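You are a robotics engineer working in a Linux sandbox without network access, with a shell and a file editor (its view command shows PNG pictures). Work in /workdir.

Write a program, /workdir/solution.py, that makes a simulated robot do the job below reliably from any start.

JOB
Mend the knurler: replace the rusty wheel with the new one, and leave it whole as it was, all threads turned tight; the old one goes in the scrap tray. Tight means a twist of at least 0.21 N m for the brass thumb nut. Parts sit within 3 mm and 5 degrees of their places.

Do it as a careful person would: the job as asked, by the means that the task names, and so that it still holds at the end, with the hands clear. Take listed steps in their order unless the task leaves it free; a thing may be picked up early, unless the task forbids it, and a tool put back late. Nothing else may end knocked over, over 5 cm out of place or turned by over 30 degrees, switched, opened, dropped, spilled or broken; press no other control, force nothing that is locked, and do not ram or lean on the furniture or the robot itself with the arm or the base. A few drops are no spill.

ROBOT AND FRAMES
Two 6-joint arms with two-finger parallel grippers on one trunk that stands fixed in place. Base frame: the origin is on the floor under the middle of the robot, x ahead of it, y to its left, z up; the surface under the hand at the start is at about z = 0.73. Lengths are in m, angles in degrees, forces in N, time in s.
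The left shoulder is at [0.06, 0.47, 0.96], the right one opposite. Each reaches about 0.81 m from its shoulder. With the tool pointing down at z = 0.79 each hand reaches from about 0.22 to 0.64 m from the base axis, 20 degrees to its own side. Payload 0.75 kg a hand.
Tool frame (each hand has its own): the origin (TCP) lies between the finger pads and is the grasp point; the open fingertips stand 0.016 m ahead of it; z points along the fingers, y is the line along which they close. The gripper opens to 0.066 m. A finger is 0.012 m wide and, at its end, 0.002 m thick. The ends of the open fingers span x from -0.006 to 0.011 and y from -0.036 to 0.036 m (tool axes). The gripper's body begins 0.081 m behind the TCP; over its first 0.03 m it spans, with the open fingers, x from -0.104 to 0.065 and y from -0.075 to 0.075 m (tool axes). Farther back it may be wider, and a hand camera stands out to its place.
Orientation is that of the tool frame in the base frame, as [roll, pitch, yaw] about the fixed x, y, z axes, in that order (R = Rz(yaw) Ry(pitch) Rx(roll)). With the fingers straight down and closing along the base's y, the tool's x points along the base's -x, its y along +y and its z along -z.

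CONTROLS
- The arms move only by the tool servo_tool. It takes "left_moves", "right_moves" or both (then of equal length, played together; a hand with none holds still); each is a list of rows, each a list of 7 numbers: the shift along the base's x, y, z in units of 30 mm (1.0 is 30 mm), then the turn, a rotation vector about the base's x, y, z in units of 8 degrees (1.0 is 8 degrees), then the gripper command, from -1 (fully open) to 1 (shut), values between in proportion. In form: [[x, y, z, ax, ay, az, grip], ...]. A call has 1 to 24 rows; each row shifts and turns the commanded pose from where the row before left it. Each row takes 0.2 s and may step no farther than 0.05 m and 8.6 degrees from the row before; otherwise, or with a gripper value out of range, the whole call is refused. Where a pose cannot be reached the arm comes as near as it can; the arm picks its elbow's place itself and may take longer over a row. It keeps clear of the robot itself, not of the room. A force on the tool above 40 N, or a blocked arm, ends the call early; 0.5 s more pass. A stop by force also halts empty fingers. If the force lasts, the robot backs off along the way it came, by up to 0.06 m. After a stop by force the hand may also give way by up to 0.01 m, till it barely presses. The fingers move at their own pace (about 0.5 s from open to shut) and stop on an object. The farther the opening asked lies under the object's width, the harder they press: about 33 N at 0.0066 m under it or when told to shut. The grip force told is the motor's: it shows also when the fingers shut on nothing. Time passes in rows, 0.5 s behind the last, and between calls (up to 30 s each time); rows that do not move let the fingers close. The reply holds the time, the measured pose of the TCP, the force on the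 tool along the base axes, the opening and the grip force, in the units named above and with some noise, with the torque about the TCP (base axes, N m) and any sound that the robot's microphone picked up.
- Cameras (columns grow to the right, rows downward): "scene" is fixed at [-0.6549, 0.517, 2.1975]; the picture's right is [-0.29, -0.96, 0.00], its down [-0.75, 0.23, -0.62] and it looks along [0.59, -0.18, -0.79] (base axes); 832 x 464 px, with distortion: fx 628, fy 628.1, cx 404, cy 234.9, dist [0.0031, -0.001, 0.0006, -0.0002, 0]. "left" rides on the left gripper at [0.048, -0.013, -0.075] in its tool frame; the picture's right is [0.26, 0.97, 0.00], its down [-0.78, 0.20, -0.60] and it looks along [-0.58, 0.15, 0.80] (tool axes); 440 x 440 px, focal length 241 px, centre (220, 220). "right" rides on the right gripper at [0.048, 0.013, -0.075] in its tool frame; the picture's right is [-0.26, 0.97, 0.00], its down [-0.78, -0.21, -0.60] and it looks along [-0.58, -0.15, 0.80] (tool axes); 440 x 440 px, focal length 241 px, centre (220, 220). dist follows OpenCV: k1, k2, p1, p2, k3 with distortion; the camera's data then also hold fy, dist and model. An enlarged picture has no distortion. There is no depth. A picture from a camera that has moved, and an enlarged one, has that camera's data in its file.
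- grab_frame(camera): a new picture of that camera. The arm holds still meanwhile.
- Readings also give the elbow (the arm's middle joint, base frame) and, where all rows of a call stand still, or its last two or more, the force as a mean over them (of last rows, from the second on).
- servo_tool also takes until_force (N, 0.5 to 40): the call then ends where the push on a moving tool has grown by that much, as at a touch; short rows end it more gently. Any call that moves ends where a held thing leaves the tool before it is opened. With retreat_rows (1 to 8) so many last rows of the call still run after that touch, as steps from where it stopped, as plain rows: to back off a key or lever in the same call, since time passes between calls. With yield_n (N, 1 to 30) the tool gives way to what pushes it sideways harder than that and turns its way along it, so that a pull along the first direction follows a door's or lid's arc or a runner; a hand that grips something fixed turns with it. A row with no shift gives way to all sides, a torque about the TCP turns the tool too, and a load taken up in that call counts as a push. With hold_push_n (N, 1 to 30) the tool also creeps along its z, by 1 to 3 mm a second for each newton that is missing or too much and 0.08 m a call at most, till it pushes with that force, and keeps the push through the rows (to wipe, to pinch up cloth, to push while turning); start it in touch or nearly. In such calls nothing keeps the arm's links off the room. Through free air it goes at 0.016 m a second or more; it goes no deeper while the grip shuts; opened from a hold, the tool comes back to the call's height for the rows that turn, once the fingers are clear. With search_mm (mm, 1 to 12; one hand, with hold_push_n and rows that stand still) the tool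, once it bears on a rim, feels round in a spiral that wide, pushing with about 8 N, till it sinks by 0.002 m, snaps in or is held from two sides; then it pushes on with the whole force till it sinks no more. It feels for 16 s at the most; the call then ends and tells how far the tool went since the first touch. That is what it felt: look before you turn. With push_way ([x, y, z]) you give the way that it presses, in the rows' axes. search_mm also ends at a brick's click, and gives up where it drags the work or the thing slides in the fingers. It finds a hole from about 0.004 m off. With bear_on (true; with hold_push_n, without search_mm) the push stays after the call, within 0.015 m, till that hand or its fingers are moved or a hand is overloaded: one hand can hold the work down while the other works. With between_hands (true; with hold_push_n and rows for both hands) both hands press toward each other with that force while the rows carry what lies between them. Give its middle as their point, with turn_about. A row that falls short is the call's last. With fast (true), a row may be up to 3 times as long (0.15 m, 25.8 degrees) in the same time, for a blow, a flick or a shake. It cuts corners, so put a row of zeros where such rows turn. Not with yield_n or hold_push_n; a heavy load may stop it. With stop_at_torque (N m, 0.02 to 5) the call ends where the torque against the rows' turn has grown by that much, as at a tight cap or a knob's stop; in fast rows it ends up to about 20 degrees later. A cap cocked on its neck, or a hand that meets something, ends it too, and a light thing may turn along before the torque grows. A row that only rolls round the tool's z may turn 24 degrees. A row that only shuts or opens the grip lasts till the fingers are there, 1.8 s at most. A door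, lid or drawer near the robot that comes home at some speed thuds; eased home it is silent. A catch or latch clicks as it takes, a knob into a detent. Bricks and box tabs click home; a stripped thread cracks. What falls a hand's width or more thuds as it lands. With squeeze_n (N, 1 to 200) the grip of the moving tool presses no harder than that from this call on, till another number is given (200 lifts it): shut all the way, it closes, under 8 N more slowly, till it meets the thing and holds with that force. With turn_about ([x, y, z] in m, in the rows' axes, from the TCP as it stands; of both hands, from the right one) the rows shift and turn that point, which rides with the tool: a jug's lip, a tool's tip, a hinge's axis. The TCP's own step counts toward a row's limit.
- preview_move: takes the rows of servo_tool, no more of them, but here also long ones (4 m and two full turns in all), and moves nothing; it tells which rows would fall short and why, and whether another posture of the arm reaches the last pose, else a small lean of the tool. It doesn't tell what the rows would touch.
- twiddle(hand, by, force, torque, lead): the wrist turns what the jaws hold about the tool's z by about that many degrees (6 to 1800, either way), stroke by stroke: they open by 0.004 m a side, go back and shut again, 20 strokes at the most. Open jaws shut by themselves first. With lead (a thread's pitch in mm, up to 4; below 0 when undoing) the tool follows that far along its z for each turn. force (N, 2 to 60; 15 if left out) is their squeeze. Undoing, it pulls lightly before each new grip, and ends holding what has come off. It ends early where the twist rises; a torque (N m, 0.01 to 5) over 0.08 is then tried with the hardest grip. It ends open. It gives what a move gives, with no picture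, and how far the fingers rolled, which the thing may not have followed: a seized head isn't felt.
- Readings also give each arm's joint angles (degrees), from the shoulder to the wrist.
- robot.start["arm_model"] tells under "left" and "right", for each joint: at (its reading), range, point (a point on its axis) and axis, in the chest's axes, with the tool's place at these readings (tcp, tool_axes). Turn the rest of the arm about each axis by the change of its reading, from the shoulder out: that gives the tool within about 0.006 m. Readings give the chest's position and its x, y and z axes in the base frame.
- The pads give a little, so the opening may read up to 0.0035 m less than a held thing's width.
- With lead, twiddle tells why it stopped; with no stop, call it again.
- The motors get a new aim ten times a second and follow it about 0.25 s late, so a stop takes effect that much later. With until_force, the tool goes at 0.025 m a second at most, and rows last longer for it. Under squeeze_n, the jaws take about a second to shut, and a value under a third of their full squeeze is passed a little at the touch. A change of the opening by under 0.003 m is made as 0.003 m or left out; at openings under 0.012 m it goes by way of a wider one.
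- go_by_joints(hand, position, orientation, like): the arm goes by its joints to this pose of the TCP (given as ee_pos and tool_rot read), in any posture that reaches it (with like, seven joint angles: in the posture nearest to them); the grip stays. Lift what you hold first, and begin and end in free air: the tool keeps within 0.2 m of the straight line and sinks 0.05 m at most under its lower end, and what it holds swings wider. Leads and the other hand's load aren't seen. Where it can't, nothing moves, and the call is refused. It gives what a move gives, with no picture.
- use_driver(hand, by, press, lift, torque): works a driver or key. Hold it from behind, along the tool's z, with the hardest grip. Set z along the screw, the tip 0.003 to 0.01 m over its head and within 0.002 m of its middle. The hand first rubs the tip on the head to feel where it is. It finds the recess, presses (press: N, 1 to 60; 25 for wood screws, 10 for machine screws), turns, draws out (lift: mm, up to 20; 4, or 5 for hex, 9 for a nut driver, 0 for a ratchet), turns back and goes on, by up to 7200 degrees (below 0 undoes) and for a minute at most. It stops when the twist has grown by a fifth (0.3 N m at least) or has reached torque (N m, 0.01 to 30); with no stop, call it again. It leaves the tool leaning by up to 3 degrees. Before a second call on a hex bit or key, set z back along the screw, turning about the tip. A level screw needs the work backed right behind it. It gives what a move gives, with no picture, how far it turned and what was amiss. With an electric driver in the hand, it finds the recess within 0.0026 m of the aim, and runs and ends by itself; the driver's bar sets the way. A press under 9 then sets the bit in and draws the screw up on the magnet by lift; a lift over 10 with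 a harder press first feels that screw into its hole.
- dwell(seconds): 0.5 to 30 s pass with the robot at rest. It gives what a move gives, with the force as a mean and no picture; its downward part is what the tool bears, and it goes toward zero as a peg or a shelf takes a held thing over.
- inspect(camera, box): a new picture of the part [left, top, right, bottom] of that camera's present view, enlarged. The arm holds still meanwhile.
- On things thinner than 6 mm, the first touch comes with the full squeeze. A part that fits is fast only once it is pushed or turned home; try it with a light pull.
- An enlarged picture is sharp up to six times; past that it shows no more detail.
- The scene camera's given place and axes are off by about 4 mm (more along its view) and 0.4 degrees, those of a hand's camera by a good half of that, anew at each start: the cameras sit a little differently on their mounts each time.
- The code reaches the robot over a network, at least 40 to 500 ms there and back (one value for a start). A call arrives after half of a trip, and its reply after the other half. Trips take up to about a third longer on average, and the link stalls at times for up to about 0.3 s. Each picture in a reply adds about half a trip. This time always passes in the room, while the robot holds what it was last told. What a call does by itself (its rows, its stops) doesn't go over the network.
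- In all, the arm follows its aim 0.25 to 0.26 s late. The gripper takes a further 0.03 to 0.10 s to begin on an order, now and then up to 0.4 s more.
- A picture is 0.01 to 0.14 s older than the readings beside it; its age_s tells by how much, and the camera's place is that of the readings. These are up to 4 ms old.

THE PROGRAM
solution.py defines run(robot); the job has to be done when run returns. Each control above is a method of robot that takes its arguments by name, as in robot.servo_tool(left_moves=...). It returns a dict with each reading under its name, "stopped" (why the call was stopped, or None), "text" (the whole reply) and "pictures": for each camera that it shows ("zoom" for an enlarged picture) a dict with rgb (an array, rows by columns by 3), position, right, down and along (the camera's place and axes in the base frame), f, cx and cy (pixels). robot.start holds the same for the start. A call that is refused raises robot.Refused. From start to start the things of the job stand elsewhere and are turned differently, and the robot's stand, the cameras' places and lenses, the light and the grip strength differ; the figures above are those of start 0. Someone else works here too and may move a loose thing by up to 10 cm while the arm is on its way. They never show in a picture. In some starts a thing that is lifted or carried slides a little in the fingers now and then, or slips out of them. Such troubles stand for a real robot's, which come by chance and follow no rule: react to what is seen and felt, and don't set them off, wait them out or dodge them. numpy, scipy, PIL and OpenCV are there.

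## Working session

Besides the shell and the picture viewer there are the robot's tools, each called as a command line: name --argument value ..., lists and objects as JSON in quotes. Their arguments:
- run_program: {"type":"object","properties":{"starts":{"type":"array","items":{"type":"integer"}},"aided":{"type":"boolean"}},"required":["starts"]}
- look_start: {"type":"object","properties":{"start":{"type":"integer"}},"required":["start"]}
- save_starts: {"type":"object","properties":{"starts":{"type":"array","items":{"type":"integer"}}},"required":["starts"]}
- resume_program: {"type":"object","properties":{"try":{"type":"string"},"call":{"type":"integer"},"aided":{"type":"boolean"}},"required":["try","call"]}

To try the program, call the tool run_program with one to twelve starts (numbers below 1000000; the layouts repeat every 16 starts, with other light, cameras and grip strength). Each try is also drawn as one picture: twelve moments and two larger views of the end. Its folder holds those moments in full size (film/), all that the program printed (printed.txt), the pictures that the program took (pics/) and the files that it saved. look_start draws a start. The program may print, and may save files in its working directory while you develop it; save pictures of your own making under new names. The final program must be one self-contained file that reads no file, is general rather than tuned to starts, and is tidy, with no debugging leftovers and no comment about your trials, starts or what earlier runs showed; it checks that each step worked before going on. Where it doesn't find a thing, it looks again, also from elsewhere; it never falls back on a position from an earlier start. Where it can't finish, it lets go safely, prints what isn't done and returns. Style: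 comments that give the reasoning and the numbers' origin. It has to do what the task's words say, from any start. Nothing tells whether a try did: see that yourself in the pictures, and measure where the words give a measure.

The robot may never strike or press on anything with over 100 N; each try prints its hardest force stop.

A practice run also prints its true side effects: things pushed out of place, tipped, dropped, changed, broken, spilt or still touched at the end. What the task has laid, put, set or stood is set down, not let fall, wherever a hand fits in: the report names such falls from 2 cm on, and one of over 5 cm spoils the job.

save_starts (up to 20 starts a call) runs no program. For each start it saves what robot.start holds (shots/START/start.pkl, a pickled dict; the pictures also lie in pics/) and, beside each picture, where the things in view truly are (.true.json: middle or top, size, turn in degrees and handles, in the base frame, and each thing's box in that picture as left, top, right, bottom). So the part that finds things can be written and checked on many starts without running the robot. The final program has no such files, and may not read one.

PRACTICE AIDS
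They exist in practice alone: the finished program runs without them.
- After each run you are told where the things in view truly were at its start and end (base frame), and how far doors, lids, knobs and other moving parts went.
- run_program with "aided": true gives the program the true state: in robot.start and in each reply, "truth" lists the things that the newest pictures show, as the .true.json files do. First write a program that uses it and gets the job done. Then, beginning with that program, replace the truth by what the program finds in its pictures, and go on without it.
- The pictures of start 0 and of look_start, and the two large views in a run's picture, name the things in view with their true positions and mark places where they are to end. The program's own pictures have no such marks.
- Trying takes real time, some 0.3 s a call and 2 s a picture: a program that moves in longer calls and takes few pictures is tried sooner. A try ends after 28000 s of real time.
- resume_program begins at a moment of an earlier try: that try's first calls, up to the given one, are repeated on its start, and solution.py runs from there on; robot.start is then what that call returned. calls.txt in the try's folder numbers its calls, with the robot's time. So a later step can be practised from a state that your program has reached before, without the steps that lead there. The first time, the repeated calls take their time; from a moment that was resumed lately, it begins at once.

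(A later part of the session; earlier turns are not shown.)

run_program --starts '[220,221,222,223,226,227,229,231,232,234,245,250]'

```text
start 220: the program ran to its end; ended at 614 s after 309 calls; force stops 0; side effects: none; picture: runs/036_start220/film.png
truly, at the start (base frame, m): new wheel middle [0.414, 0.146, 0.741], turned 58.0 degrees; yellow bridge middle [0.377, -0.015, 0.786], turned -90.0 degrees; brass thumb nut middle [0.377, 0.043, 0.799], turned -90.0 degrees; brass thumb nut middle [0.377, -0.073, 0.799], turned -90.0 degrees; rusty wheel middle [0.377, -0.015, 0.769], turned -90.0 degrees; scrap tray top [0.337, -0.203, 0.734], turned 74.0 degrees; stirrers middle [0.262, 0.29, 0.738], turned -6.0 degrees; black lids middle [0.387, 0.29, 0.738], turned -90.0 degrees; scrap tray middle [0.337, -0.203, 0.745], turned -106.0 degrees; sample box right side middle [0.358, 0.38, 0.731], turned to 0.0 degrees (shut 90.0, open 0.0); sample box right front ear middle [0.256, 0.38, 0.731], turned to -0.0 degrees (shut 90.0, open 0.0); sample box right back ear middle [0.458, 0.38, 0.731], turned to 0.0 degrees (shut 90.0, open 0.0); leaflet middle [0.641, -0.006, 0.863], turned -79.0 degrees; sample box right lid wing middle [0.557, 0.39, 0.731], turned to 0.0 degrees (shut 90.0, open 0.0)
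truly, at the end (base frame, m): new wheel middle [0.377, -0.015, 0.769], turned 44.0 degrees; yellow bridge middle [0.377, -0.015, 0.786], turned -90.0 degrees; brass thumb nut middle [0.377, 0.043, 0.799], turned -122.0 degrees; brass thumb nut middle [0.377, -0.073, 0.799], turned -54.0 degrees; rusty wheel middle [0.339, -0.197, 0.745], turned -75.0 degrees; scrap tray top [0.337, -0.202, 0.734], turned 74.0 degrees; sample box right side middle [0.358, 0.38, 0.731], turned to 0.0 degrees (shut 90.0, open 0.0); stirrers middle [0.262, 0.29, 0.738], turned -6.0 degrees; sample box middle [0.358, 0.5, 0.731], turned -90.0 degrees; black lids middle [0.387, 0.29, 0.738], turned -90.0 degrees; blue plug middle [0.405, -0.494, 0.737], turned 180.0 degrees; red plug middle [0.445, -0.458, 0.737], turned 180.0 degrees; sample box right back ear middle [0.458, 0.38, 0.731], turned to 0.0 degrees (shut 90.0, open 0.0); sample box back wall middle [0.459, 0.5, 0.731], turned to -0.0 degrees (shut 90.0, open 0.0); scrap tray middle [0.337, -0.202, 0.745], turned -106.0 degrees; black plug middle [0.485, -0.494, 0.737], turned 180.0 degrees
truly, parts that move: sample box right side turns from 90 (shut) to 0 (open) degrees: 0 at the start, 0 to 0 on the way, 0 at the end; sample box right front ear turns from 90 (shut) to 0 (open) degrees: -0 at the start, -0 to -0 on the way, -0 at the end; sample box right back ear turns from 90 (shut) to 0 (open) degrees: 0 at the start, 0 to 0 on the way, 0 at the end; sample box right lid wing turns from 90 (shut) to 0 (open) degrees: 0 at the start, 0 to 0 on the way, 0 at the end; sample box front wall turns from 90 (shut) to 0 (open) degrees: -0 at the start, -0 to -0 on the way, -0 at the end; sample box wall top turns from 90 (shut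) to 0 (open) degrees: -0 at the start, -0 to -0 on the way, -0 at the end; sample box inner wall turns from 90 (shut) to 0 (open) degrees: 0 at the start, 0 to 0 on the way, 0 at the end; sample box back wall turns from 90 (shut) to 0 (open) degrees: -0 at the start, -0 to -0 on the way, -0 at the end

start 221: the program ran to its end; ended at 685 s after 360 calls; force stops 0; side effects: none; picture: runs/036_start221/film.png
truly, at the start (base frame, m): new wheel middle [0.453, 0.098, 0.741], turned -112.0 degrees; yellow bridge middle [0.427, -0.065, 0.786], turned -90.0 degrees; brass thumb nut middle [0.427, -0.007, 0.799], turned -90.0 degrees; brass thumb nut middle [0.427, -0.123, 0.799], turned -90.0 degrees; rusty wheel middle [0.427, -0.065, 0.769], turned -90.0 degrees; scrap tray top [0.434, -0.211, 0.734], turned -88.0 degrees; scrap tray middle [0.434, -0.211, 0.745], turned 92.0 degrees; red plug middle [0.495, -0.508, 0.737], turned 180.0 degrees; stirrers middle [0.312, 0.24, 0.738], turned -6.0 degrees; black lids middle [0.437, 0.24, 0.738], turned -90.0 degrees; yellow plug middle [0.575, -0.508, 0.737], turned 180.0 degrees; blue plug middle [0.455, -0.544, 0.737], turned 180.0 degrees; black plug middle [0.535, -0.544, 0.737], turned 180.0 degrees; green plug middle [0.615, -0.544, 0.737], turned 180.0 degrees; sample box right front ear middle [0.306, 0.33, 0.731], turned to -0.0 degrees (shut 90.0, open 0.0); sample box right side middle [0.408, 0.33, 0.731], turned to 0.0 degrees (shut 90.0, open 0.0)
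truly, at the end (base frame, m): bronze bush middle [0.427, -0.065, 0.751], turned -90.0 degrees; new wheel middle [0.427, -0.065, 0.769], turned -66.0 degrees; yellow bridge middle [0.427, -0.064, 0.786], turned -90.0 degrees; brass thumb nut middle [0.427, -0.007, 0.799], turned -31.0 degrees; brass thumb nut middle [0.427, -0.123, 0.799], turned -64.0 degrees; rusty wheel middle [0.434, -0.213, 0.745], turned -44.0 degrees; scrap tray top [0.434, -0.211, 0.734], turned -88.0 degrees; sample box wall top middle [0.281, 0.45, 0.731], turned to -0.0 degrees (shut 90.0, open 0.0); sample box inner wall middle [0.255, 0.45, 0.731], turned to 0.0 degrees (shut 90.0, open 0.0); sample box front wall middle [0.308, 0.45, 0.731], turned to -0.0 degrees (shut 90.0, open 0.0); sample box right front ear middle [0.306, 0.33, 0.731], turned to -0.0 degrees (shut 90.0, open 0.0); sample box middle [0.408, 0.45, 0.731], turned -90.0 degrees; sample box right side middle [0.408, 0.33, 0.731], turned to 0.0 degrees (shut 90.0, open 0.0); stirrers middle [0.312, 0.24, 0.738], turned -6.0 degrees; sample box left front ear middle [0.306, 0.57, 0.731], turned to -0.0 degrees (shut 90.0, open 0.0); sample box left side middle [0.408, 0.57, 0.731], turned to 0.0 degrees (shut 90.0, open 0.0)
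truly, parts that move: sample box right front ear turns from 90 (shut) to 0 (open) degrees: -0 at the start, -0 to -0 on the way, -0 at the end; sample box right side turns from 90 (shut) to 0 (open) degrees: 0 at the start, 0 to 0 on the way, 0 at the end; sample box wall top turns from 90 (shut) to 0 (open) degrees: -0 at the start, -0 to -0 on the way, -0 at the end; sample box inner wall turns from 90 (shut) to 0 (open) degrees: 0 at the start, 0 to 0 on the way, 0 at the end; sample box front wall turns from 90 (shut) to 0 (open) degrees: -0 at the start, -0 to -0 on the way, -0 at the end; sample box left front ear turns from 90 (shut) to 0 (open) degrees: -0 at the start, -0 to -0 on the way, -0 at the end; sample box left side turns from 90 (shut) to 0 (open) degrees: 0 at the start, 0 to 0 on the way, 0 at the end; sample box right back ear turns from 90 (shut) to 0 (open) degrees: 0 at the start, 0 to 0 on the way, 0 at the end
Trying again: the new wheel no longer lies as it did

start 222: the program ran to its end; ended at 570 s after 331 calls; force stops 0; side effects: none; picture: runs/036_start222/film.png
truly, at the start (base frame, m): new wheel middle [0.5, 0.023, 0.741], turned -63.0 degrees; yellow bridge middle [0.427, 0.035, 0.786], turned -90.0 degrees; brass thumb nut middle [0.427, 0.093, 0.799], turned -90.0 degrees; brass thumb nut middle [0.427, -0.023, 0.799], turned -90.0 degrees; rusty wheel middle [0.427, 0.035, 0.769], turned -90.0 degrees; scrap tray top [0.43, -0.135, 0.734], turned 81.0 degrees; scrap tray middle [0.43, -0.135, 0.745], turned -99.0 degrees; stirrers middle [0.312, 0.34, 0.738], turned -6.0 degrees; leaflet middle [0.657, 0.022, 0.863], turned -94.0 degrees; black lids middle [0.437, 0.34, 0.738], turned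 -90.0 degrees; red plug middle [0.495, -0.408, 0.737], turned 180.0 degrees; sample box right front ear middle [0.306, 0.43, 0.731], turned to -0.0 degrees (shut 90.0, open 0.0); blue plug middle [0.455, -0.444, 0.737], turned 180.0 degrees
truly, at the end (base frame, m): new wheel middle [0.427, 0.035, 0.769], turned -110.0 degrees; yellow bridge middle [0.427, 0.035, 0.786], turned -90.0 degrees; brass thumb nut middle [0.427, 0.093, 0.799], turned -129.0 degrees; brass thumb nut middle [0.427, -0.023, 0.799], turned -52.0 degrees; rusty wheel middle [0.43, -0.133, 0.745], turned -75.0 degrees; scrap tray top [0.431, -0.134, 0.734], turned 81.0 degrees; stirrers middle [0.312, 0.34, 0.738], turned -6.0 degrees; sample box right front ear middle [0.306, 0.43, 0.731], turned to -0.0 degrees (shut 90.0, open 0.0); sample box right side middle [0.408, 0.43, 0.731], turned to 0.0 degrees (shut 90.0, open 0.0); sample box wall top middle [0.281, 0.55, 0.731], turned to -0.0 degrees (shut 90.0, open 0.0); sample box inner wall middle [0.255, 0.55, 0.731], turned to 0.0 degrees (shut 90.0, open 0.0); black lids middle [0.437, 0.34, 0.738], turned -90.0 degrees; sample box front wall middle [0.308, 0.55, 0.731], turned to -0.0 degrees (shut 90.0, open 0.0); blue plug middle [0.455, -0.444, 0.737], turned 180.0 degrees; sample box middle [0.408, 0.55, 0.731], turned -90.0 degrees; red plug middle [0.495, -0.408, 0.737], turned 180.0 degrees
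truly, parts that move: sample box right front ear turns from 90 (shut) to 0 (open) degrees: -0 at the start, -0 to -0 on the way, -0 at the end; sample box right side turns from 90 (shut) to 0 (open) degrees: 0 at the start, 0 to 0 on the way, 0 at the end; sample box wall top turns from 90 (shut) to 0 (open) degrees: -0 at the start, -0 to -0 on the way, -0 at the end; sample box inner wall turns from 90 (shut) to 0 (open) degrees: 0 at the start, 0 to 0 on the way, 0 at the end; sample box front wall turns from 90 (shut) to 0 (open) degrees: -0 at the start, -0 to -0 on the way, -0 at the end; sample box right back ear turns from 90 (shut) to 0 (open) degrees: 0 at the start, 0 to 0 on the way, 0 at the end; sample box right lid wing turns from 90 (shut) to 0 (open) degrees: 0 at the start, 0 to 0 on the way, 0 at the end

start 223: the program ran to its end; ended at 544 s after 296 calls; force stops 0; side effects: none; picture: runs/036_start223/film.png
truly, at the start (base frame, m): bronze bush middle [0.427, 0.035, 0.751], turned -90.0 degrees; new wheel middle [0.345, 0.153, 0.741], turned 38.0 degrees; yellow bridge middle [0.427, 0.035, 0.786], turned -90.0 degrees; brass thumb nut middle [0.427, 0.093, 0.799], turned -90.0 degrees; brass thumb nut middle [0.427, -0.023, 0.799], turned -90.0 degrees; rusty wheel middle [0.427, 0.035, 0.769], turned -90.0 degrees; scrap tray top [0.389, -0.131, 0.734], turned 99.0 degrees; leaflet middle [0.582, 0.144, 0.863], turned -90.0 degrees; scrap tray middle [0.389, -0.131, 0.745], turned -81.0 degrees; stirrers middle [0.312, 0.34, 0.738], turned -6.0 degrees; black lids middle [0.437, 0.34, 0.738], turned -90.0 degrees; sample box right front ear middle [0.306, 0.43, 0.731], turned to -0.0 degrees (shut 90.0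, open 0.0); sample box right side middle [0.408, 0.43, 0.731], turned to 0.0 degrees (shut 90.0, open 0.0)
truly, at the end (base frame, m): bronze bush middle [0.427, 0.035, 0.751], turned -90.0 degrees; new wheel middle [0.427, 0.035, 0.769], turned 7.0 degrees; yellow bridge middle [0.427, 0.035, 0.786], turned -90.0 degrees; brass thumb nut middle [0.427, 0.093, 0.799], turned -154.0 degrees; brass thumb nut middle [0.427, -0.023, 0.799], turned -47.0 degrees; rusty wheel middle [0.388, -0.129, 0.745], turned -179.0 degrees; scrap tray top [0.389, -0.131, 0.734], turned 99.0 degrees; stirrers middle [0.312, 0.34, 0.738], turned -6.0 degrees; sample box right front ear middle [0.306, 0.43, 0.731], turned to -0.0 degrees (shut 90.0, open 0.0); sample box right side middle [0.408, 0.43, 0.731], turned to 0.0 degrees (shut 90.0, open 0.0); sample box front wall middle [0.308, 0.55, 0.731], turned to -0.0 degrees (shut 90.0, open 0.0); black lids middle [0.437, 0.34, 0.738], turned -90.0 degrees; blue plug middle [0.455, -0.444, 0.737], turned 180.0 degrees; sample box middle [0.408, 0.55, 0.731], turned -90.0 degrees; red plug middle [0.495, -0.408, 0.737], turned 180.0 degrees; sample box right back ear middle [0.508, 0.43, 0.731], turned to 0.0 degrees (shut 90.0, open 0.0)
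truly, parts that move: sample box right front ear turns from 90 (shut) to 0 (open) degrees: -0 at the start, -0 to -0 on the way, -0 at the end; sample box right side turns from 90 (shut) to 0 (open) degrees: 0 at the start, 0 to 0 on the way, 0 at the end; sample box wall top turns from 90 (shut) to 0 (open) degrees: -0 at the start, -0 to -0 on the way, -0 at the end; sample box inner wall turns from 90 (shut) to 0 (open) degrees: 0 at the start, 0 to 0 on the way, 0 at the end; sample box front wall turns from 90 (shut) to 0 (open) degrees: -0 at the start, -0 to -0 on the way, -0 at the end; sample box right back ear turns from 90 (shut) to 0 (open) degrees: 0 at the start, 0 to 0 on the way, 0 at the end; sample box left front ear turns from 90 (shut) to 0 (open) degrees: -0 at the start, -0 to -0 on the way, -0 at the end; sample box back wall turns from 90 (shut) to 0 (open) degrees: -0 at the start, -0 to -0 on the way, -0 at the end

start 226: the program ran to its end; ended at 803 s after 380 calls; force stops 0; side effects: none; picture: runs/036_start226/film.png
truly, at the start (base frame, m): new wheel middle [0.418, 0.199, 0.741], turned 180.0 degrees; yellow bridge middle [0.427, 0.035, 0.786], turned -90.0 degrees; brass thumb nut middle [0.427, 0.093, 0.799], turned -90.0 degrees; brass thumb nut middle [0.427, -0.023, 0.799], turned -90.0 degrees; rusty wheel middle [0.427, 0.035, 0.769], turned -90.0 degrees; scrap tray top [0.348, -0.128, 0.734], turned -168.0 degrees; stirrers middle [0.312, 0.34, 0.738], turned -6.0 degrees; scrap tray middle [0.348, -0.128, 0.745], turned 12.0 degrees; black lids middle [0.437, 0.34, 0.738], turned -90.0 degrees; sample box right front ear middle [0.306, 0.43, 0.731], turned to -0.0 degrees (shut 90.0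, open 0.0); sample box right side middle [0.408, 0.43, 0.731], turned to 0.0 degrees (shut 90.0, open 0.0); sample box right back ear middle [0.508, 0.43, 0.731], turned to 0.0 degrees (shut 90.0, open 0.0)
truly, at the end (base frame, m): new wheel middle [0.427, 0.035, 0.769], turned 161.0 degrees; yellow bridge middle [0.427, 0.035, 0.786], turned -90.0 degrees; brass thumb nut middle [0.427, 0.093, 0.799], turned -176.0 degrees; brass thumb nut middle [0.427, -0.023, 0.799], turned -66.0 degrees; rusty wheel middle [0.35, -0.127, 0.745], turned -132.0 degrees; scrap tray top [0.348, -0.127, 0.734], turned -168.0 degrees; stirrers middle [0.312, 0.34, 0.738], turned -6.0 degrees; sample box right front ear middle [0.306, 0.43, 0.731], turned to -0.0 degrees (shut 90.0, open 0.0); sample box right side middle [0.408, 0.43, 0.731], turned to 0.0 degrees (shut 90.0, open 0.0); sample box inner wall middle [0.255, 0.55, 0.731], turned to 0.0 degrees (shut 90.0, open 0.0); sample box wall top middle [0.281, 0.55, 0.731], turned to -0.0 degrees (shut 90.0, open 0.0); sample box front wall middle [0.308, 0.55, 0.731], turned to -0.0 degrees (shut 90.0, open 0.0); black lids middle [0.437, 0.34, 0.738], turned -90.0 degrees; blue plug middle [0.455, -0.444, 0.737], turned 180.0 degrees; sample box middle [0.408, 0.55, 0.731], turned -90.0 degrees; red plug middle [0.495, -0.408, 0.737], turned 180.0 degrees
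truly, parts that move: sample box right front ear turns from 90 (shut) to 0 (open) degrees: -0 at the start, -0 to -0 on the way, -0 at the end; sample box right side turns from 90 (shut) to 0 (open) degrees: 0 at the start, 0 to 0 on the way, 0 at the end; sample box right back ear turns from 90 (shut) to 0 (open) degrees: 0 at the start, 0 to 0 on the way, 0 at the end; sample box inner wall turns from 90 (shut) to 0 (open) degrees: 0 at the start, 0 to 0 on the way, 0 at the end; sample box front wall turns from 90 (shut) to 0 (open) degrees: -0 at the start, -0 to -0 on the way, -0 at the end; sample box left front ear turns from 90 (shut) to 0 (open) degrees: -0 at the start, -0 to -0 on the way, -0 at the end; sample box right lid wing turns from 90 (shut) to 0 (open) degrees: 0 at the start, 0 to 0 on the way, 0 at the end; sample box back wall turns from 90 (shut) to 0 (open) degrees: -0 at the start, -0 to -0 on the way, -0 at the end
Trying again: the left hand was stopped: stopped in row 6 (left hand): the held thing left the tool; the commanded pose is now the measured one
Trying again: the fingers missed a thumb nut

start 227: the program ran to its end; ended at 603 s after 294 calls; force stops 0; side effects: none; picture: runs/036_start227/film.png
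truly, at the start (base frame, m): bronze bush middle [0.377, -0.065, 0.751], turned -90.0 degrees; new wheel middle [0.357, 0.152, 0.741], turned -170.0 degrees; yellow bridge middle [0.377, -0.065, 0.786], turned -90.0 degrees; brass thumb nut middle [0.377, -0.007, 0.799], turned -90.0 degrees; brass thumb nut middle [0.377, -0.123, 0.799], turned -90.0 degrees; rusty wheel middle [0.377, -0.065, 0.769], turned -90.0 degrees; scrap tray top [0.378, -0.241, 0.734], turned 76.0 degrees; stirrers middle [0.262, 0.24, 0.738], turned -6.0 degrees; scrap tray middle [0.378, -0.241, 0.745], turned -104.0 degrees; black lids middle [0.387, 0.24, 0.738], turned -90.0 degrees; sample box right front ear middle [0.256, 0.33, 0.731], turned to -0.0 degrees (shut 90.0, open 0.0); sample box right side middle [0.358, 0.33, 0.731], turned to 0.0 degrees (shut 90.0, open 0.0); leaflet middle [0.628, -0.066, 0.863], turned -87.0 degrees; sample box right back ear middle [0.458, 0.33, 0.731], turned to 0.0 degrees (shut 90.0, open 0.0)
truly, at the end (base frame, m): bronze bush middle [0.377, -0.065, 0.751], turned -90.0 degrees; new wheel middle [0.377, -0.065, 0.769], turned 179.0 degrees; yellow bridge middle [0.377, -0.064, 0.786], turned -90.0 degrees; brass thumb nut middle [0.377, -0.007, 0.799], turned -52.0 degrees; brass thumb nut middle [0.377, -0.123, 0.799], turned -46.0 degrees; rusty wheel middle [0.379, -0.24, 0.745], turned -60.0 degrees; scrap tray top [0.378, -0.241, 0.734], turned 76.0 degrees; sample box middle [0.358, 0.45, 0.731], turned -90.0 degrees; sample box right side middle [0.358, 0.33, 0.731], turned to 0.0 degrees (shut 90.0, open 0.0); stirrers middle [0.262, 0.24, 0.738], turned -6.0 degrees; scrap tray middle [0.378, -0.241, 0.745], turned -104.0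 degrees; blue plug middle [0.405, -0.544, 0.737], turned 180.0 degrees; sample box back wall middle [0.458, 0.45, 0.731], turned to -0.0 degrees (shut 90.0, open 0.0); red plug middle [0.445, -0.508, 0.737], turned 180.0 degrees; black lids middle [0.387, 0.24, 0.738], turned -90.0 degrees; sample box right back ear middle [0.458, 0.33, 0.731], turned to 0.0 degrees (shut 90.0, open 0.0)
truly, parts that move: sample box right front ear turns from 90 (shut) to 0 (open) degrees: -0 at the start, -0 to -0 on the way, -0 at the end; sample box right side turns from 90 (shut) to 0 (open) degrees: 0 at the start, 0 to 0 on the way, 0 at the end; sample box right back ear turns from 90 (shut) to 0 (open) degrees: 0 at the start, 0 to 0 on the way, 0 at the end; sample box front wall turns from 90 (shut) to 0 (open) degrees: -0 at the start, -0 to -0 on the way, -0 at the end; sample box wall top turns from 90 (shut) to 0 (open) degrees: -0 at the start, -0 to -0 on the way, -0 at the end; sample box inner wall turns from 90 (shut) to 0 (open) degrees: 0 at the start, 0 to 0 on the way, 0 at the end; sample box left side turns from 90 (shut) to 0 (open) degrees: 0 at the start, 0 to 0 on the way, 0 at the end; sample box back wall turns from 90 (shut) to 0 (open) degrees: -0 at the start, -0 to -0 on the way, -0 at the end

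start 229: the program ran to its end; ended at 567 s after 304 calls; force stops 0; side effects: none; picture: runs/036_start229/film.png
truly, at the start (base frame, m): bronze bush middle [0.419, 0.115, 0.751], turned -45.0 degrees; new wheel middle [0.383, 0.004, 0.741], turned -108.0 degrees; yellow bridge middle [0.419, 0.115, 0.786], turned -45.0 degrees; brass thumb nut middle [0.378, 0.156, 0.799], turned -45.0 degrees; brass thumb nut middle [0.46, 0.074, 0.799], turned -45.0 degrees; rusty wheel middle [0.419, 0.115, 0.769], turned -45.0 degrees; scrap tray top [0.546, -0.032, 0.734], turned 126.0 degrees; scrap tray middle [0.546, -0.032, 0.745], turned -54.0 degrees; black lids middle [0.21, 0.337, 0.738], turned -45.0 degrees; leaflet middle [0.628, 0.3, 0.863], turned -49.0 degrees; sample box right back ear middle [0.197, 0.451, 0.731], turned to 0.0 degrees (shut 90.0, open 0.0); sample box right side middle [0.126, 0.381, 0.731], turned to 0.0 degrees (shut 90.0, open 0.0)
truly, at the end (base frame, m): bronze bush middle [0.419, 0.114, 0.751], turned -45.0 degrees; new wheel middle [0.419, 0.115, 0.769], turned -94.0 degrees; yellow bridge middle [0.419, 0.114, 0.786], turned -45.0 degrees; brass thumb nut middle [0.378, 0.156, 0.799], turned -40.0 degrees; brass thumb nut middle [0.46, 0.074, 0.799], turned -41.0 degrees; rusty wheel middle [0.555, -0.024, 0.745], turned -90.0 degrees; scrap tray top [0.546, -0.032, 0.734], turned 126.0 degrees; black lids middle [0.21, 0.337, 0.738], turned -45.0 degrees; sample box right back ear middle [0.197, 0.451, 0.731], turned to 0.0 degrees (shut 90.0, open 0.0); sample box right lid wing middle [0.259, 0.528, 0.731], turned to 0.0 degrees (shut 90.0, open 0.0); sample box right side middle [0.126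, 0.381, 0.731], turned to 0.0 degrees (shut 90.0, open 0.0); sample box back wall middle [0.112, 0.536, 0.731], turned to -0.0 degrees (shut 90.0, open 0.0); sample box lid middle [0.179, 0.604, 0.731], turned to 0.0 degrees (shut 90.0, open 0.0); sample box lid flap middle [0.243, 0.668, 0.731], turned to 0.0 degrees (shut 90.0, open 0.0); leaflet middle [0.628, 0.3, 0.863], turned -49.0 degrees; leaflet middle [0.342, 0.766, 0.863], turned -45.0 degrees
truly, parts that move: sample box right back ear turns from 90 (shut) to 0 (open) degrees: 0 at the start, 0 to 0 on the way, 0 at the end; sample box right side turns from 90 (shut) to 0 (open) degrees: 0 at the start, 0 to 0 on the way, 0 at the end; sample box right lid wing turns from 90 (shut) to 0 (open) degrees: 0 at the start, 0 to 0 on the way, 0 at the end; sample box back wall turns from 90 (shut) to 0 (open) degrees: -0 at the start, -0 to -0 on the way, -0 at the end; sample box lid turns from 90 (shut) to 0 (open) degrees: 0 at the start, 0 to 0 on the way, 0 at the end; sample box lid flap turns from 90 (shut) to 0 (open) degrees: 0 at the start, 0 to 0 on the way, 0 at the end

start 231: the program ran to its end; ended at 703 s after 355 calls; force stops 0; side effects: none; picture: runs/036_start231/film.png
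truly, at the start (base frame, m): new wheel middle [0.324, -0.062, 0.741], turned 52.0 degrees; yellow bridge middle [0.477, -0.115, 0.786], turned -90.0 degrees; brass thumb nut middle [0.477, -0.057, 0.799], turned -90.0 degrees; brass thumb nut middle [0.477, -0.173, 0.799], turned -90.0 degrees; rusty wheel middle [0.477, -0.115, 0.769], turned -90.0 degrees; scrap tray top [0.482, -0.285, 0.734], turned 91.0 degrees; stirrers middle [0.362, 0.19, 0.738], turned -6.0 degrees; black lids middle [0.487, 0.19, 0.738], turned -90.0 degrees; scrap tray middle [0.482, -0.285, 0.745], turned -89.0 degrees; sample box right front ear middle [0.356, 0.28, 0.731], turned to -0.0 degrees (shut 90.0, open 0.0); sample box right side middle [0.458, 0.28, 0.731], turned to 0.0 degrees (shut 90.0, open 0.0); leaflet middle [0.706, -0.047, 0.863], turned -90.0 degrees; sample box right back ear middle [0.558, 0.28, 0.731], turned to 0.0 degrees (shut 90.0, open 0.0)
truly, at the end (base frame, m): new wheel middle [0.477, -0.115, 0.769], turned 51.0 degrees; yellow bridge middle [0.478, -0.114, 0.786], turned -90.0 degrees; brass thumb nut middle [0.477, -0.057, 0.799], turned -50.0 degrees; brass thumb nut middle [0.477, -0.173, 0.799], turned -21.0 degrees; rusty wheel middle [0.484, -0.285, 0.745], turned 165.0 degrees; scrap tray top [0.483, -0.285, 0.734], turned 91.0 degrees; sample box inner wall middle [0.305, 0.4, 0.731], turned to 0.0 degrees (shut 90.0, open 0.0); sample box wall top middle [0.331, 0.4, 0.731], turned to -0.0 degrees (shut 90.0, open 0.0); sample box front wall middle [0.358, 0.4, 0.731], turned to -0.0 degrees (shut 90.0, open 0.0); sample box left front ear middle [0.356, 0.52, 0.731], turned to -0.0 degrees (shut 90.0, open 0.0); sample box right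 front ear middle [0.356, 0.28, 0.731], turned to -0.0 degrees (shut 90.0, open 0.0); sample box middle [0.458, 0.4, 0.731], turned -90.0 degrees; sample box left side middle [0.458, 0.52, 0.731], turned to 0.0 degrees (shut 90.0, open 0.0); sample box right side middle [0.458, 0.28, 0.731], turned to 0.0 degrees (shut 90.0, open 0.0); stirrers middle [0.362, 0.19, 0.738], turned -6.0 degrees; scrap tray middle [0.483, -0.285, 0.745], turned -89.0 degrees
truly, parts that move: sample box right front ear turns from 90 (shut) to 0 (open) degrees: -0 at the start, -0 to -0 on the way, -0 at the end; sample box right side turns from 90 (shut) to 0 (open) degrees: 0 at the start, 0 to 0 on the way, 0 at the end; sample box right back ear turns from 90 (shut) to 0 (open) degrees: 0 at the start, 0 to 0 on the way, 0 at the end; sample box inner wall turns from 90 (shut) to 0 (open) degrees: 0 at the start, 0 to 0 on the way, 0 at the end; sample box front wall turns from 90 (shut) to 0 (open) degrees: -0 at the start, -0 to -0 on the way, -0 at the end; sample box left front ear turns from 90 (shut) to 0 (open) degrees: -0 at the start, -0 to -0 on the way, -0 at the end; sample box left side turns from 90 (shut) to 0 (open) degrees: 0 at the start, 0 to 0 on the way, 0 at the end; sample box wall top turns from 90 (shut) to 0 (open) degrees: -0 at the start, -0 to -0 on the way, -0 at the end
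Trying again: the bridge no longer lies as it did
Trying again: a thumb nut did not catch its thread

start 232: the program ran to its end; ended at 129 s after 110 calls; force stops 0; side effects: none; picture: runs/036_start232/film.png
truly, at the start (base frame, m): new wheel middle [0.267, 0.181, 0.741], turned -38.0 degrees; yellow bridge middle [0.377, 0.085, 0.786], turned -90.0 degrees; brass thumb nut middle [0.377, 0.143, 0.799], turned -90.0 degrees; brass thumb nut middle [0.377, 0.027, 0.799], turned -90.0 degrees; rusty wheel middle [0.377, 0.085, 0.769], turned -90.0 degrees; scrap tray top [0.32, -0.098, 0.734], turned 71.0 degrees; black lids middle [0.387, 0.39, 0.738], turned -90.0 degrees; scrap tray middle [0.32, -0.098, 0.745], turned -109.0 degrees; leaflet middle [0.618, 0.122, 0.863], turned -100.0 degrees; stirrers middle [0.262, 0.39, 0.738], turned -6.0 degrees; sample box right back ear middle [0.458, 0.48, 0.731], turned to 0.0 degrees (shut 90.0, open 0.0); sample box right side middle [0.358, 0.48, 0.731], turned to 0.0 degrees (shut 90.0, open 0.0); sample box right lid wing middle [0.557, 0.49, 0.731], turned to 0.0 degrees (shut 90.0, open 0.0); sample box right front ear middle [0.256, 0.48, 0.731], turned to -0.0 degrees (shut 90.0, open 0.0); sample box back wall middle [0.459, 0.6, 0.731], turned to -0.0 degrees (shut 90.0, open 0.0); sample box middle [0.358, 0.6, 0.731], turned -90.0 degrees
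truly, at the end (base frame, m): new wheel middle [0.267, 0.181, 0.741], turned -38.0 degrees; yellow bridge middle [0.377, 0.085, 0.786], turned -90.0 degrees; brass thumb nut middle [0.377, 0.027, 0.799], turned -90.0 degrees; rusty wheel middle [0.377, 0.085, 0.769], turned -90.0 degrees; scrap tray top [0.32, -0.098, 0.734], turned 71.0 degrees; stirrers middle [0.262, 0.39, 0.738], turned -6.0 degrees; sample box right front ear middle [0.256, 0.48, 0.731], turned to -0.0 degrees (shut 90.0, open 0.0); black lids middle [0.387, 0.39, 0.738], turned -90.0 degrees; blue plug middle [0.405, -0.394, 0.737], turned 180.0 degrees; sample box right side middle [0.358, 0.48, 0.731], turned to 0.0 degrees (shut 90.0, open 0.0); red plug middle [0.445, -0.358, 0.737], turned 180.0 degrees; sample box front wall middle [0.258, 0.6, 0.731], turned to -0.0 degrees (shut 90.0, open 0.0); sample box wall top middle [0.231, 0.6, 0.731], turned to -0.0 degrees (shut 90.0, open 0.0); black plug middle [0.485, -0.394, 0.737], turned 180.0 degrees; sample box inner wall middle [0.205, 0.6, 0.731], turned to 0.0 degrees (shut 90.0, open 0.0); sample box right back ear middle [0.458, 0.48, 0.731], turned to 0.0 degrees (shut 90.0, open 0.0)
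truly, parts that move: sample box right back ear turns from 90 (shut) to 0 (open) degrees: 0 at the start, 0 to 0 on the way, 0 at the end; sample box right side turns from 90 (shut) to 0 (open) degrees: 0 at the start, 0 to 0 on the way, 0 at the end; sample box right lid wing turns from 90 (shut) to 0 (open) degrees: 0 at the start, 0 to 0 on the way, 0 at the end; sample box right front ear turns from 90 (shut) to 0 (open) degrees: -0 at the start, -0 to -0 on the way, -0 at the end; sample box back wall turns from 90 (shut) to 0 (open) degrees: -0 at the start, -0 to -0 on the way, -0 at the end; sample box front wall turns from 90 (shut) to 0 (open) degrees: -0 at the start, -0 to -0 on the way, -0 at the end; sample box wall top turns from 90 (shut) to 0 (open) degrees: -0 at the start, -0 to -0 on the way, -0 at the end; sample box inner wall turns from 90 (shut) to 0 (open) degrees: 0 at the start, 0 to 0 on the way, 0 at the end
Trying again: the left hand was stopped: stopped in row 1 (left hand): the held thing left the tool; the commanded pose is now the measured one
Stopped: there is no way to move a thumb nut. Not done: take off the first thumb nut, take off the second thumb nut, lift off the bridge, lay the rusty wheel in the tray, put in the new wheel, put back the bridge, screw on the first thumb nut, screw on the second thumb nut.

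start 234: the program ran to its end; ended at 936 s after 475 calls; force stops 0; side effects: none; picture: runs/036_start234/film.png
truly, at the start (base frame, m): new wheel middle [0.361, 0.036, 0.741], turned 169.0 degrees; yellow bridge middle [0.477, 0.085, 0.786], turned -90.0 degrees; brass thumb nut middle [0.477, 0.143, 0.799], turned -90.0 degrees; brass thumb nut middle [0.477, 0.027, 0.799], turned -90.0 degrees; rusty wheel middle [0.477, 0.085, 0.769], turned -90.0 degrees; scrap tray top [0.515, -0.063, 0.734], turned 107.0 degrees; stirrers middle [0.362, 0.39, 0.738], turned -6.0 degrees; black lids middle [0.487, 0.39, 0.738], turned -90.0 degrees; sample box right front ear middle [0.356, 0.48, 0.731], turned to -0.0 degrees (shut 90.0, open 0.0); scrap tray middle [0.515, -0.063, 0.745], turned -73.0 degrees; sample box right side middle [0.458, 0.48, 0.731], turned to 0.0 degrees (shut 90.0, open 0.0); sample box right back ear middle [0.558, 0.48, 0.731], turned to 0.0 degrees (shut 90.0, open 0.0)
truly, at the end (base frame, m): new wheel middle [0.477, 0.085, 0.769], turned -175.0 degrees; yellow bridge middle [0.477, 0.085, 0.786], turned -90.0 degrees; brass thumb nut middle [0.477, 0.143, 0.799], turned -94.0 degrees; brass thumb nut middle [0.477, 0.027, 0.799], turned 117.0 degrees; rusty wheel middle [0.513, -0.054, 0.745], turned -89.0 degrees; scrap tray top [0.515, -0.063, 0.734], turned 107.0 degrees; stirrers middle [0.362, 0.39, 0.738], turned -6.0 degrees; sample box right front ear middle [0.356, 0.48, 0.731], turned to -0.0 degrees (shut 90.0, open 0.0); sample box right side middle [0.458, 0.48, 0.731], turned to 0.0 degrees (shut 90.0, open 0.0); black lids middle [0.487, 0.39, 0.738], turned -90.0 degrees; sample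 box inner wall middle [0.305, 0.6, 0.731], turned to 0.0 degrees (shut 90.0, open 0.0); sample box front wall middle [0.358, 0.6, 0.731], turned to -0.0 degrees (shut 90.0, open 0.0); blue plug middle [0.505, -0.394, 0.737], turned 180.0 degrees; sample box middle [0.458, 0.6, 0.731], turned -90.0 degrees; red plug middle [0.545, -0.358, 0.737], turned 180.0 degrees; sample box right back ear middle [0.558, 0.48, 0.731], turned to 0.0 degrees (shut 90.0, open 0.0)
truly, parts that move: sample box right front ear turns from 90 (shut) to 0 (open) degrees: -0 at the start, -0 to -0 on the way, -0 at the end; sample box right side turns from 90 (shut) to 0 (open) degrees: 0 at the start, 0 to 0 on the way, 0 at the end; sample box right back ear turns from 90 (shut) to 0 (open) degrees: 0 at the start, 0 to 0 on the way, 0 at the end; sample box inner wall turns from 90 (shut) to 0 (open) degrees: 0 at the start, 0 to 0 on the way, 0 at the end; sample box wall top turns from 90 (shut) to 0 (open) degrees: -0 at the start, -0 to -0 on the way, -0 at the end; sample box front wall turns from 90 (shut) to 0 (open) degrees: -0 at the start, -0 to -0 on the way, -0 at the end; sample box right lid wing turns from 90 (shut) to 0 (open) degrees: 0 at the start, 0 to 0 on the way, 0 at the end; sample box back wall turns from 90 (shut) to 0 (open) degrees: -0 at the start, -0 to -0 on the way, -0 at the end
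Trying again: the left hand was stopped: stopped in row 5 (left hand): the held thing left the tool; the commanded pose is now the measured one
Trying again: the left hand was stopped: stopped in row 7 (left hand): the held thing left the tool; the commanded pose is now the measured one

start 245: the program ran to its end; ended at 637 s after 327 calls; force stops 0; side effects: none; picture: runs/036_start245/film.png
truly, at the start (base frame, m): new wheel middle [0.383, 0.004, 0.741], turned -108.0 degrees; yellow bridge middle [0.419, 0.115, 0.786], turned -45.0 degrees; brass thumb nut middle [0.378, 0.156, 0.799], turned -45.0 degrees; brass thumb nut middle [0.46, 0.074, 0.799], turned -45.0 degrees; rusty wheel middle [0.419, 0.115, 0.769], turned -45.0 degrees; scrap tray top [0.546, -0.032, 0.734], turned 126.0 degrees; scrap tray middle [0.546, -0.032, 0.745], turned -54.0 degrees; black lids middle [0.21, 0.337, 0.738], turned -45.0 degrees; leaflet middle [0.628, 0.3, 0.863], turned -49.0 degrees; sample box right back ear middle [0.197, 0.451, 0.731], turned to 0.0 degrees (shut 90.0, open 0.0); sample box right lid wing middle [0.259, 0.528, 0.731], turned to 0.0 degrees (shut 90.0, open 0.0)
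truly, at the end (base frame, m): new wheel middle [0.418, 0.115, 0.769], turned -91.0 degrees; yellow bridge middle [0.419, 0.114, 0.786], turned -45.0 degrees; brass thumb nut middle [0.378, 0.156, 0.799], turned -40.0 degrees; brass thumb nut middle [0.46, 0.074, 0.799], turned -40.0 degrees; rusty wheel middle [0.552, -0.026, 0.745], turned -90.0 degrees; scrap tray top [0.546, -0.032, 0.734], turned 126.0 degrees; black lids middle [0.21, 0.337, 0.738], turned -45.0 degrees; sample box right back ear middle [0.197, 0.451, 0.731], turned to 0.0 degrees (shut 90.0, open 0.0); sample box right lid wing middle [0.259, 0.528, 0.731], turned to 0.0 degrees (shut 90.0, open 0.0); sample box lid middle [0.179, 0.604, 0.731], turned to 0.0 degrees (shut 90.0, open 0.0); sample box lid flap middle [0.243, 0.668, 0.731], turned to 0.0 degrees (shut 90.0, open 0.0); leaflet middle [0.628, 0.3, 0.863], turned -49.0 degrees; leaflet middle [0.342, 0.766, 0.863], turned -45.0 degrees; sample box left lid wing middle [0.104, 0.683, 0.731], turned to 0.0 degrees (shut 90.0, open 0.0)
truly, parts that move: sample box right back ear turns from 90 (shut) to 0 (open) degrees: 0 at the start, 0 to 0 on the way, 0 at the end; sample box right lid wing turns from 90 (shut) to 0 (open) degrees: 0 at the start, 0 to 0 on the way, 0 at the end; sample box lid turns from 90 (shut) to 0 (open) degrees: 0 at the start, 0 to 0 on the way, 0 at the end; sample box lid flap turns from 90 (shut) to 0 (open) degrees: 0 at the start, 0 to 0 on the way, 0 at the end; sample box left lid wing turns from 90 (shut) to 0 (open) degrees: 0 at the start, 0 to 0 on the way, 0 at the end; sample box right side turns from 90 (shut) to 0 (open) degrees: 0 at the start, 0 to 0 on the way, 0 at the end

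start 250: the program ran to its end; ended at 844 s after 409 calls; force stops 0; side effects: none; picture: runs/036_start250/film.png
truly, at the start (base frame, m): new wheel middle [0.361, 0.036, 0.741], turned 169.0 degrees; yellow bridge middle [0.477, 0.085, 0.786], turned -90.0 degrees; brass thumb nut middle [0.477, 0.143, 0.799], turned -90.0 degrees; brass thumb nut middle [0.477, 0.027, 0.799], turned -90.0 degrees; rusty wheel middle [0.477, 0.085, 0.769], turned -90.0 degrees; scrap tray top [0.515, -0.063, 0.734], turned 107.0 degrees; scrap tray middle [0.515, -0.063, 0.745], turned -73.0 degrees; stirrers middle [0.362, 0.39, 0.738], turned -6.0 degrees
truly, at the end (base frame, m): new wheel middle [0.477, 0.085, 0.769], turned -177.0 degrees; yellow bridge middle [0.477, 0.085, 0.786], turned -90.0 degrees; brass thumb nut middle [0.477, 0.143, 0.799], turned 172.0 degrees; brass thumb nut middle [0.477, 0.027, 0.799], turned -145.0 degrees; rusty wheel middle [0.516, -0.055, 0.745], turned -89.0 degrees; scrap tray top [0.515, -0.063, 0.734], turned 107.0 degrees; stirrers middle [0.362, 0.39, 0.738], turned -6.0 degrees; sample box right front ear middle [0.356, 0.48, 0.731], turned to -0.0 degrees (shut 90.0, open 0.0); sample box right side middle [0.458, 0.48, 0.731], turned to 0.0 degrees (shut 90.0, open 0.0); black lids middle [0.487, 0.39, 0.738], turned -90.0 degrees; sample box inner wall middle [0.305, 0.6, 0.731], turned to 0.0 degrees (shut 90.0, open 0.0); sample box wall top middle [0.331, 0.6, 0.731], turned to -0.0 degrees (shut 90.0, open 0.0); sample box front wall middle [0.358, 0.6, 0.731], turned to -0.0 degrees (shut 90.0, open 0.0); blue plug middle [0.505, -0.394, 0.737], turned 180.0 degrees; sample box middle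 [0.458, 0.6, 0.731], turned -90.0 degrees; red plug middle [0.545, -0.358, 0.737], turned 180.0 degrees
truly, parts that move: sample box right front ear turns from 90 (shut) to 0 (open) degrees: -0 at the start, -0 to -0 on the way, -0 at the end; sample box right side turns from 90 (shut) to 0 (open) degrees: 0 at the start, 0 to 0 on the way, 0 at the end; sample box inner wall turns from 90 (shut) to 0 (open) degrees: 0 at the start, 0 to 0 on the way, 0 at the end; sample box wall top turns from 90 (shut) to 0 (open) degrees: -0 at the start, -0 to -0 on the way, -0 at the end; sample box front wall turns from 90 (shut) to 0 (open) degrees: -0 at the start, -0 to -0 on the way, -0 at the end; sample box right back ear turns from 90 (shut) to 0 (open) degrees: 0 at the start, 0 to 0 on the way, 0 at the end; sample box right lid wing turns from 90 (shut) to 0 (open) degrees: 0 at the start, 0 to 0 on the way, 0 at the end; sample box back wall turns from 90 (shut) to 0 (open) degrees: -0 at the start, -0 to -0 on the way, -0 at the end
Trying again: the place for the rusty wheel is out of reach
```

```bash
cd /workdir; ls; ls runs 2>/dev/null | tail; cat build.sh final.sh nv.sh; wc -l src/*.py
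```

```text
build.sh
dev
drops.pkl
e1.py
e2.py
edge86.pkl
final.sh
mont.py
nv.sh
old
pics
pk.py
reach.py
replay.py
runs
shots
solution.py
src
start0
summ.py
t1.py
t10.py
t11.py
t12.py
t13.py
t14.py
t15.py
t16.py
t17.py
t18.py
t19.py
t2.py
t20.py
t21.py
t22.py
t23.py
t24.py
t25.py
t26.py
t27.py
t28.py
t29.py
t3.py
t30.py
t31.py
t32.py
t33.py
t34.py
t35.py
t36.py
t37.py
t38.py
t39.py
t4.py
t40.py
t41.py
t42.py
t43.py
t44.py
t45.py
t46.py
t47.py
t48.py
t49.py
t5.py
t50.py
t51.py
t52.py
t53.py
t54.py
t55.py
t56.py
t57.py
t58.py
t59.py
t6.py
t60.py
t61.py
t62.py
t63.py
t64.py
t65.py
t7.py
t8.py
t9.py
v012.pkl
v013.pkl
036_start222
036_start223
036_start226
036_start227
036_start229
036_start231
036_start232
036_start234
036_start245
036_start250
#!/bin/bash
# build.sh [run calls] : sources + logging, optionally resuming
cd /workdir; cat src/p[1-7]_*.py dev/logwrap.py > solution.py
[ -n "$1" ] && sed -i "s/^_RESUME=None/_RESUME=('$1',$2)/" solution.py
python3 -c "import solution"
#!/bin/bash
# final.sh : the sources without the logging lines
cd /workdir; cat src/p[0-7]_*.py | grep -v "^ *note(" > ${1:-solution.py}; python3 -m py_compile ${1:-solution.py}
#!/bin/bash
# nv.sh run [from to] [exclude]
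sed 's/  */ /g; s/ sig \[.*\]$//; s/\[ /[/g' runs/$1*/notes.txt | awk -v a=${2:-0} -v b=${3:-99999} '{n=substr($1,2)+0; if(n>=a&&n<=b)print}' | grep -v "${4:-^$}" | cut -c1-160
  148 src/p1_geo.py
  201 src/p2_edges.py
  225 src/p3_shapes.py
  319 src/p4_hand.py
  215 src/p5_bench.py
  149 src/p6_plan.py
  539 src/p7_job.py
 1796 total
```

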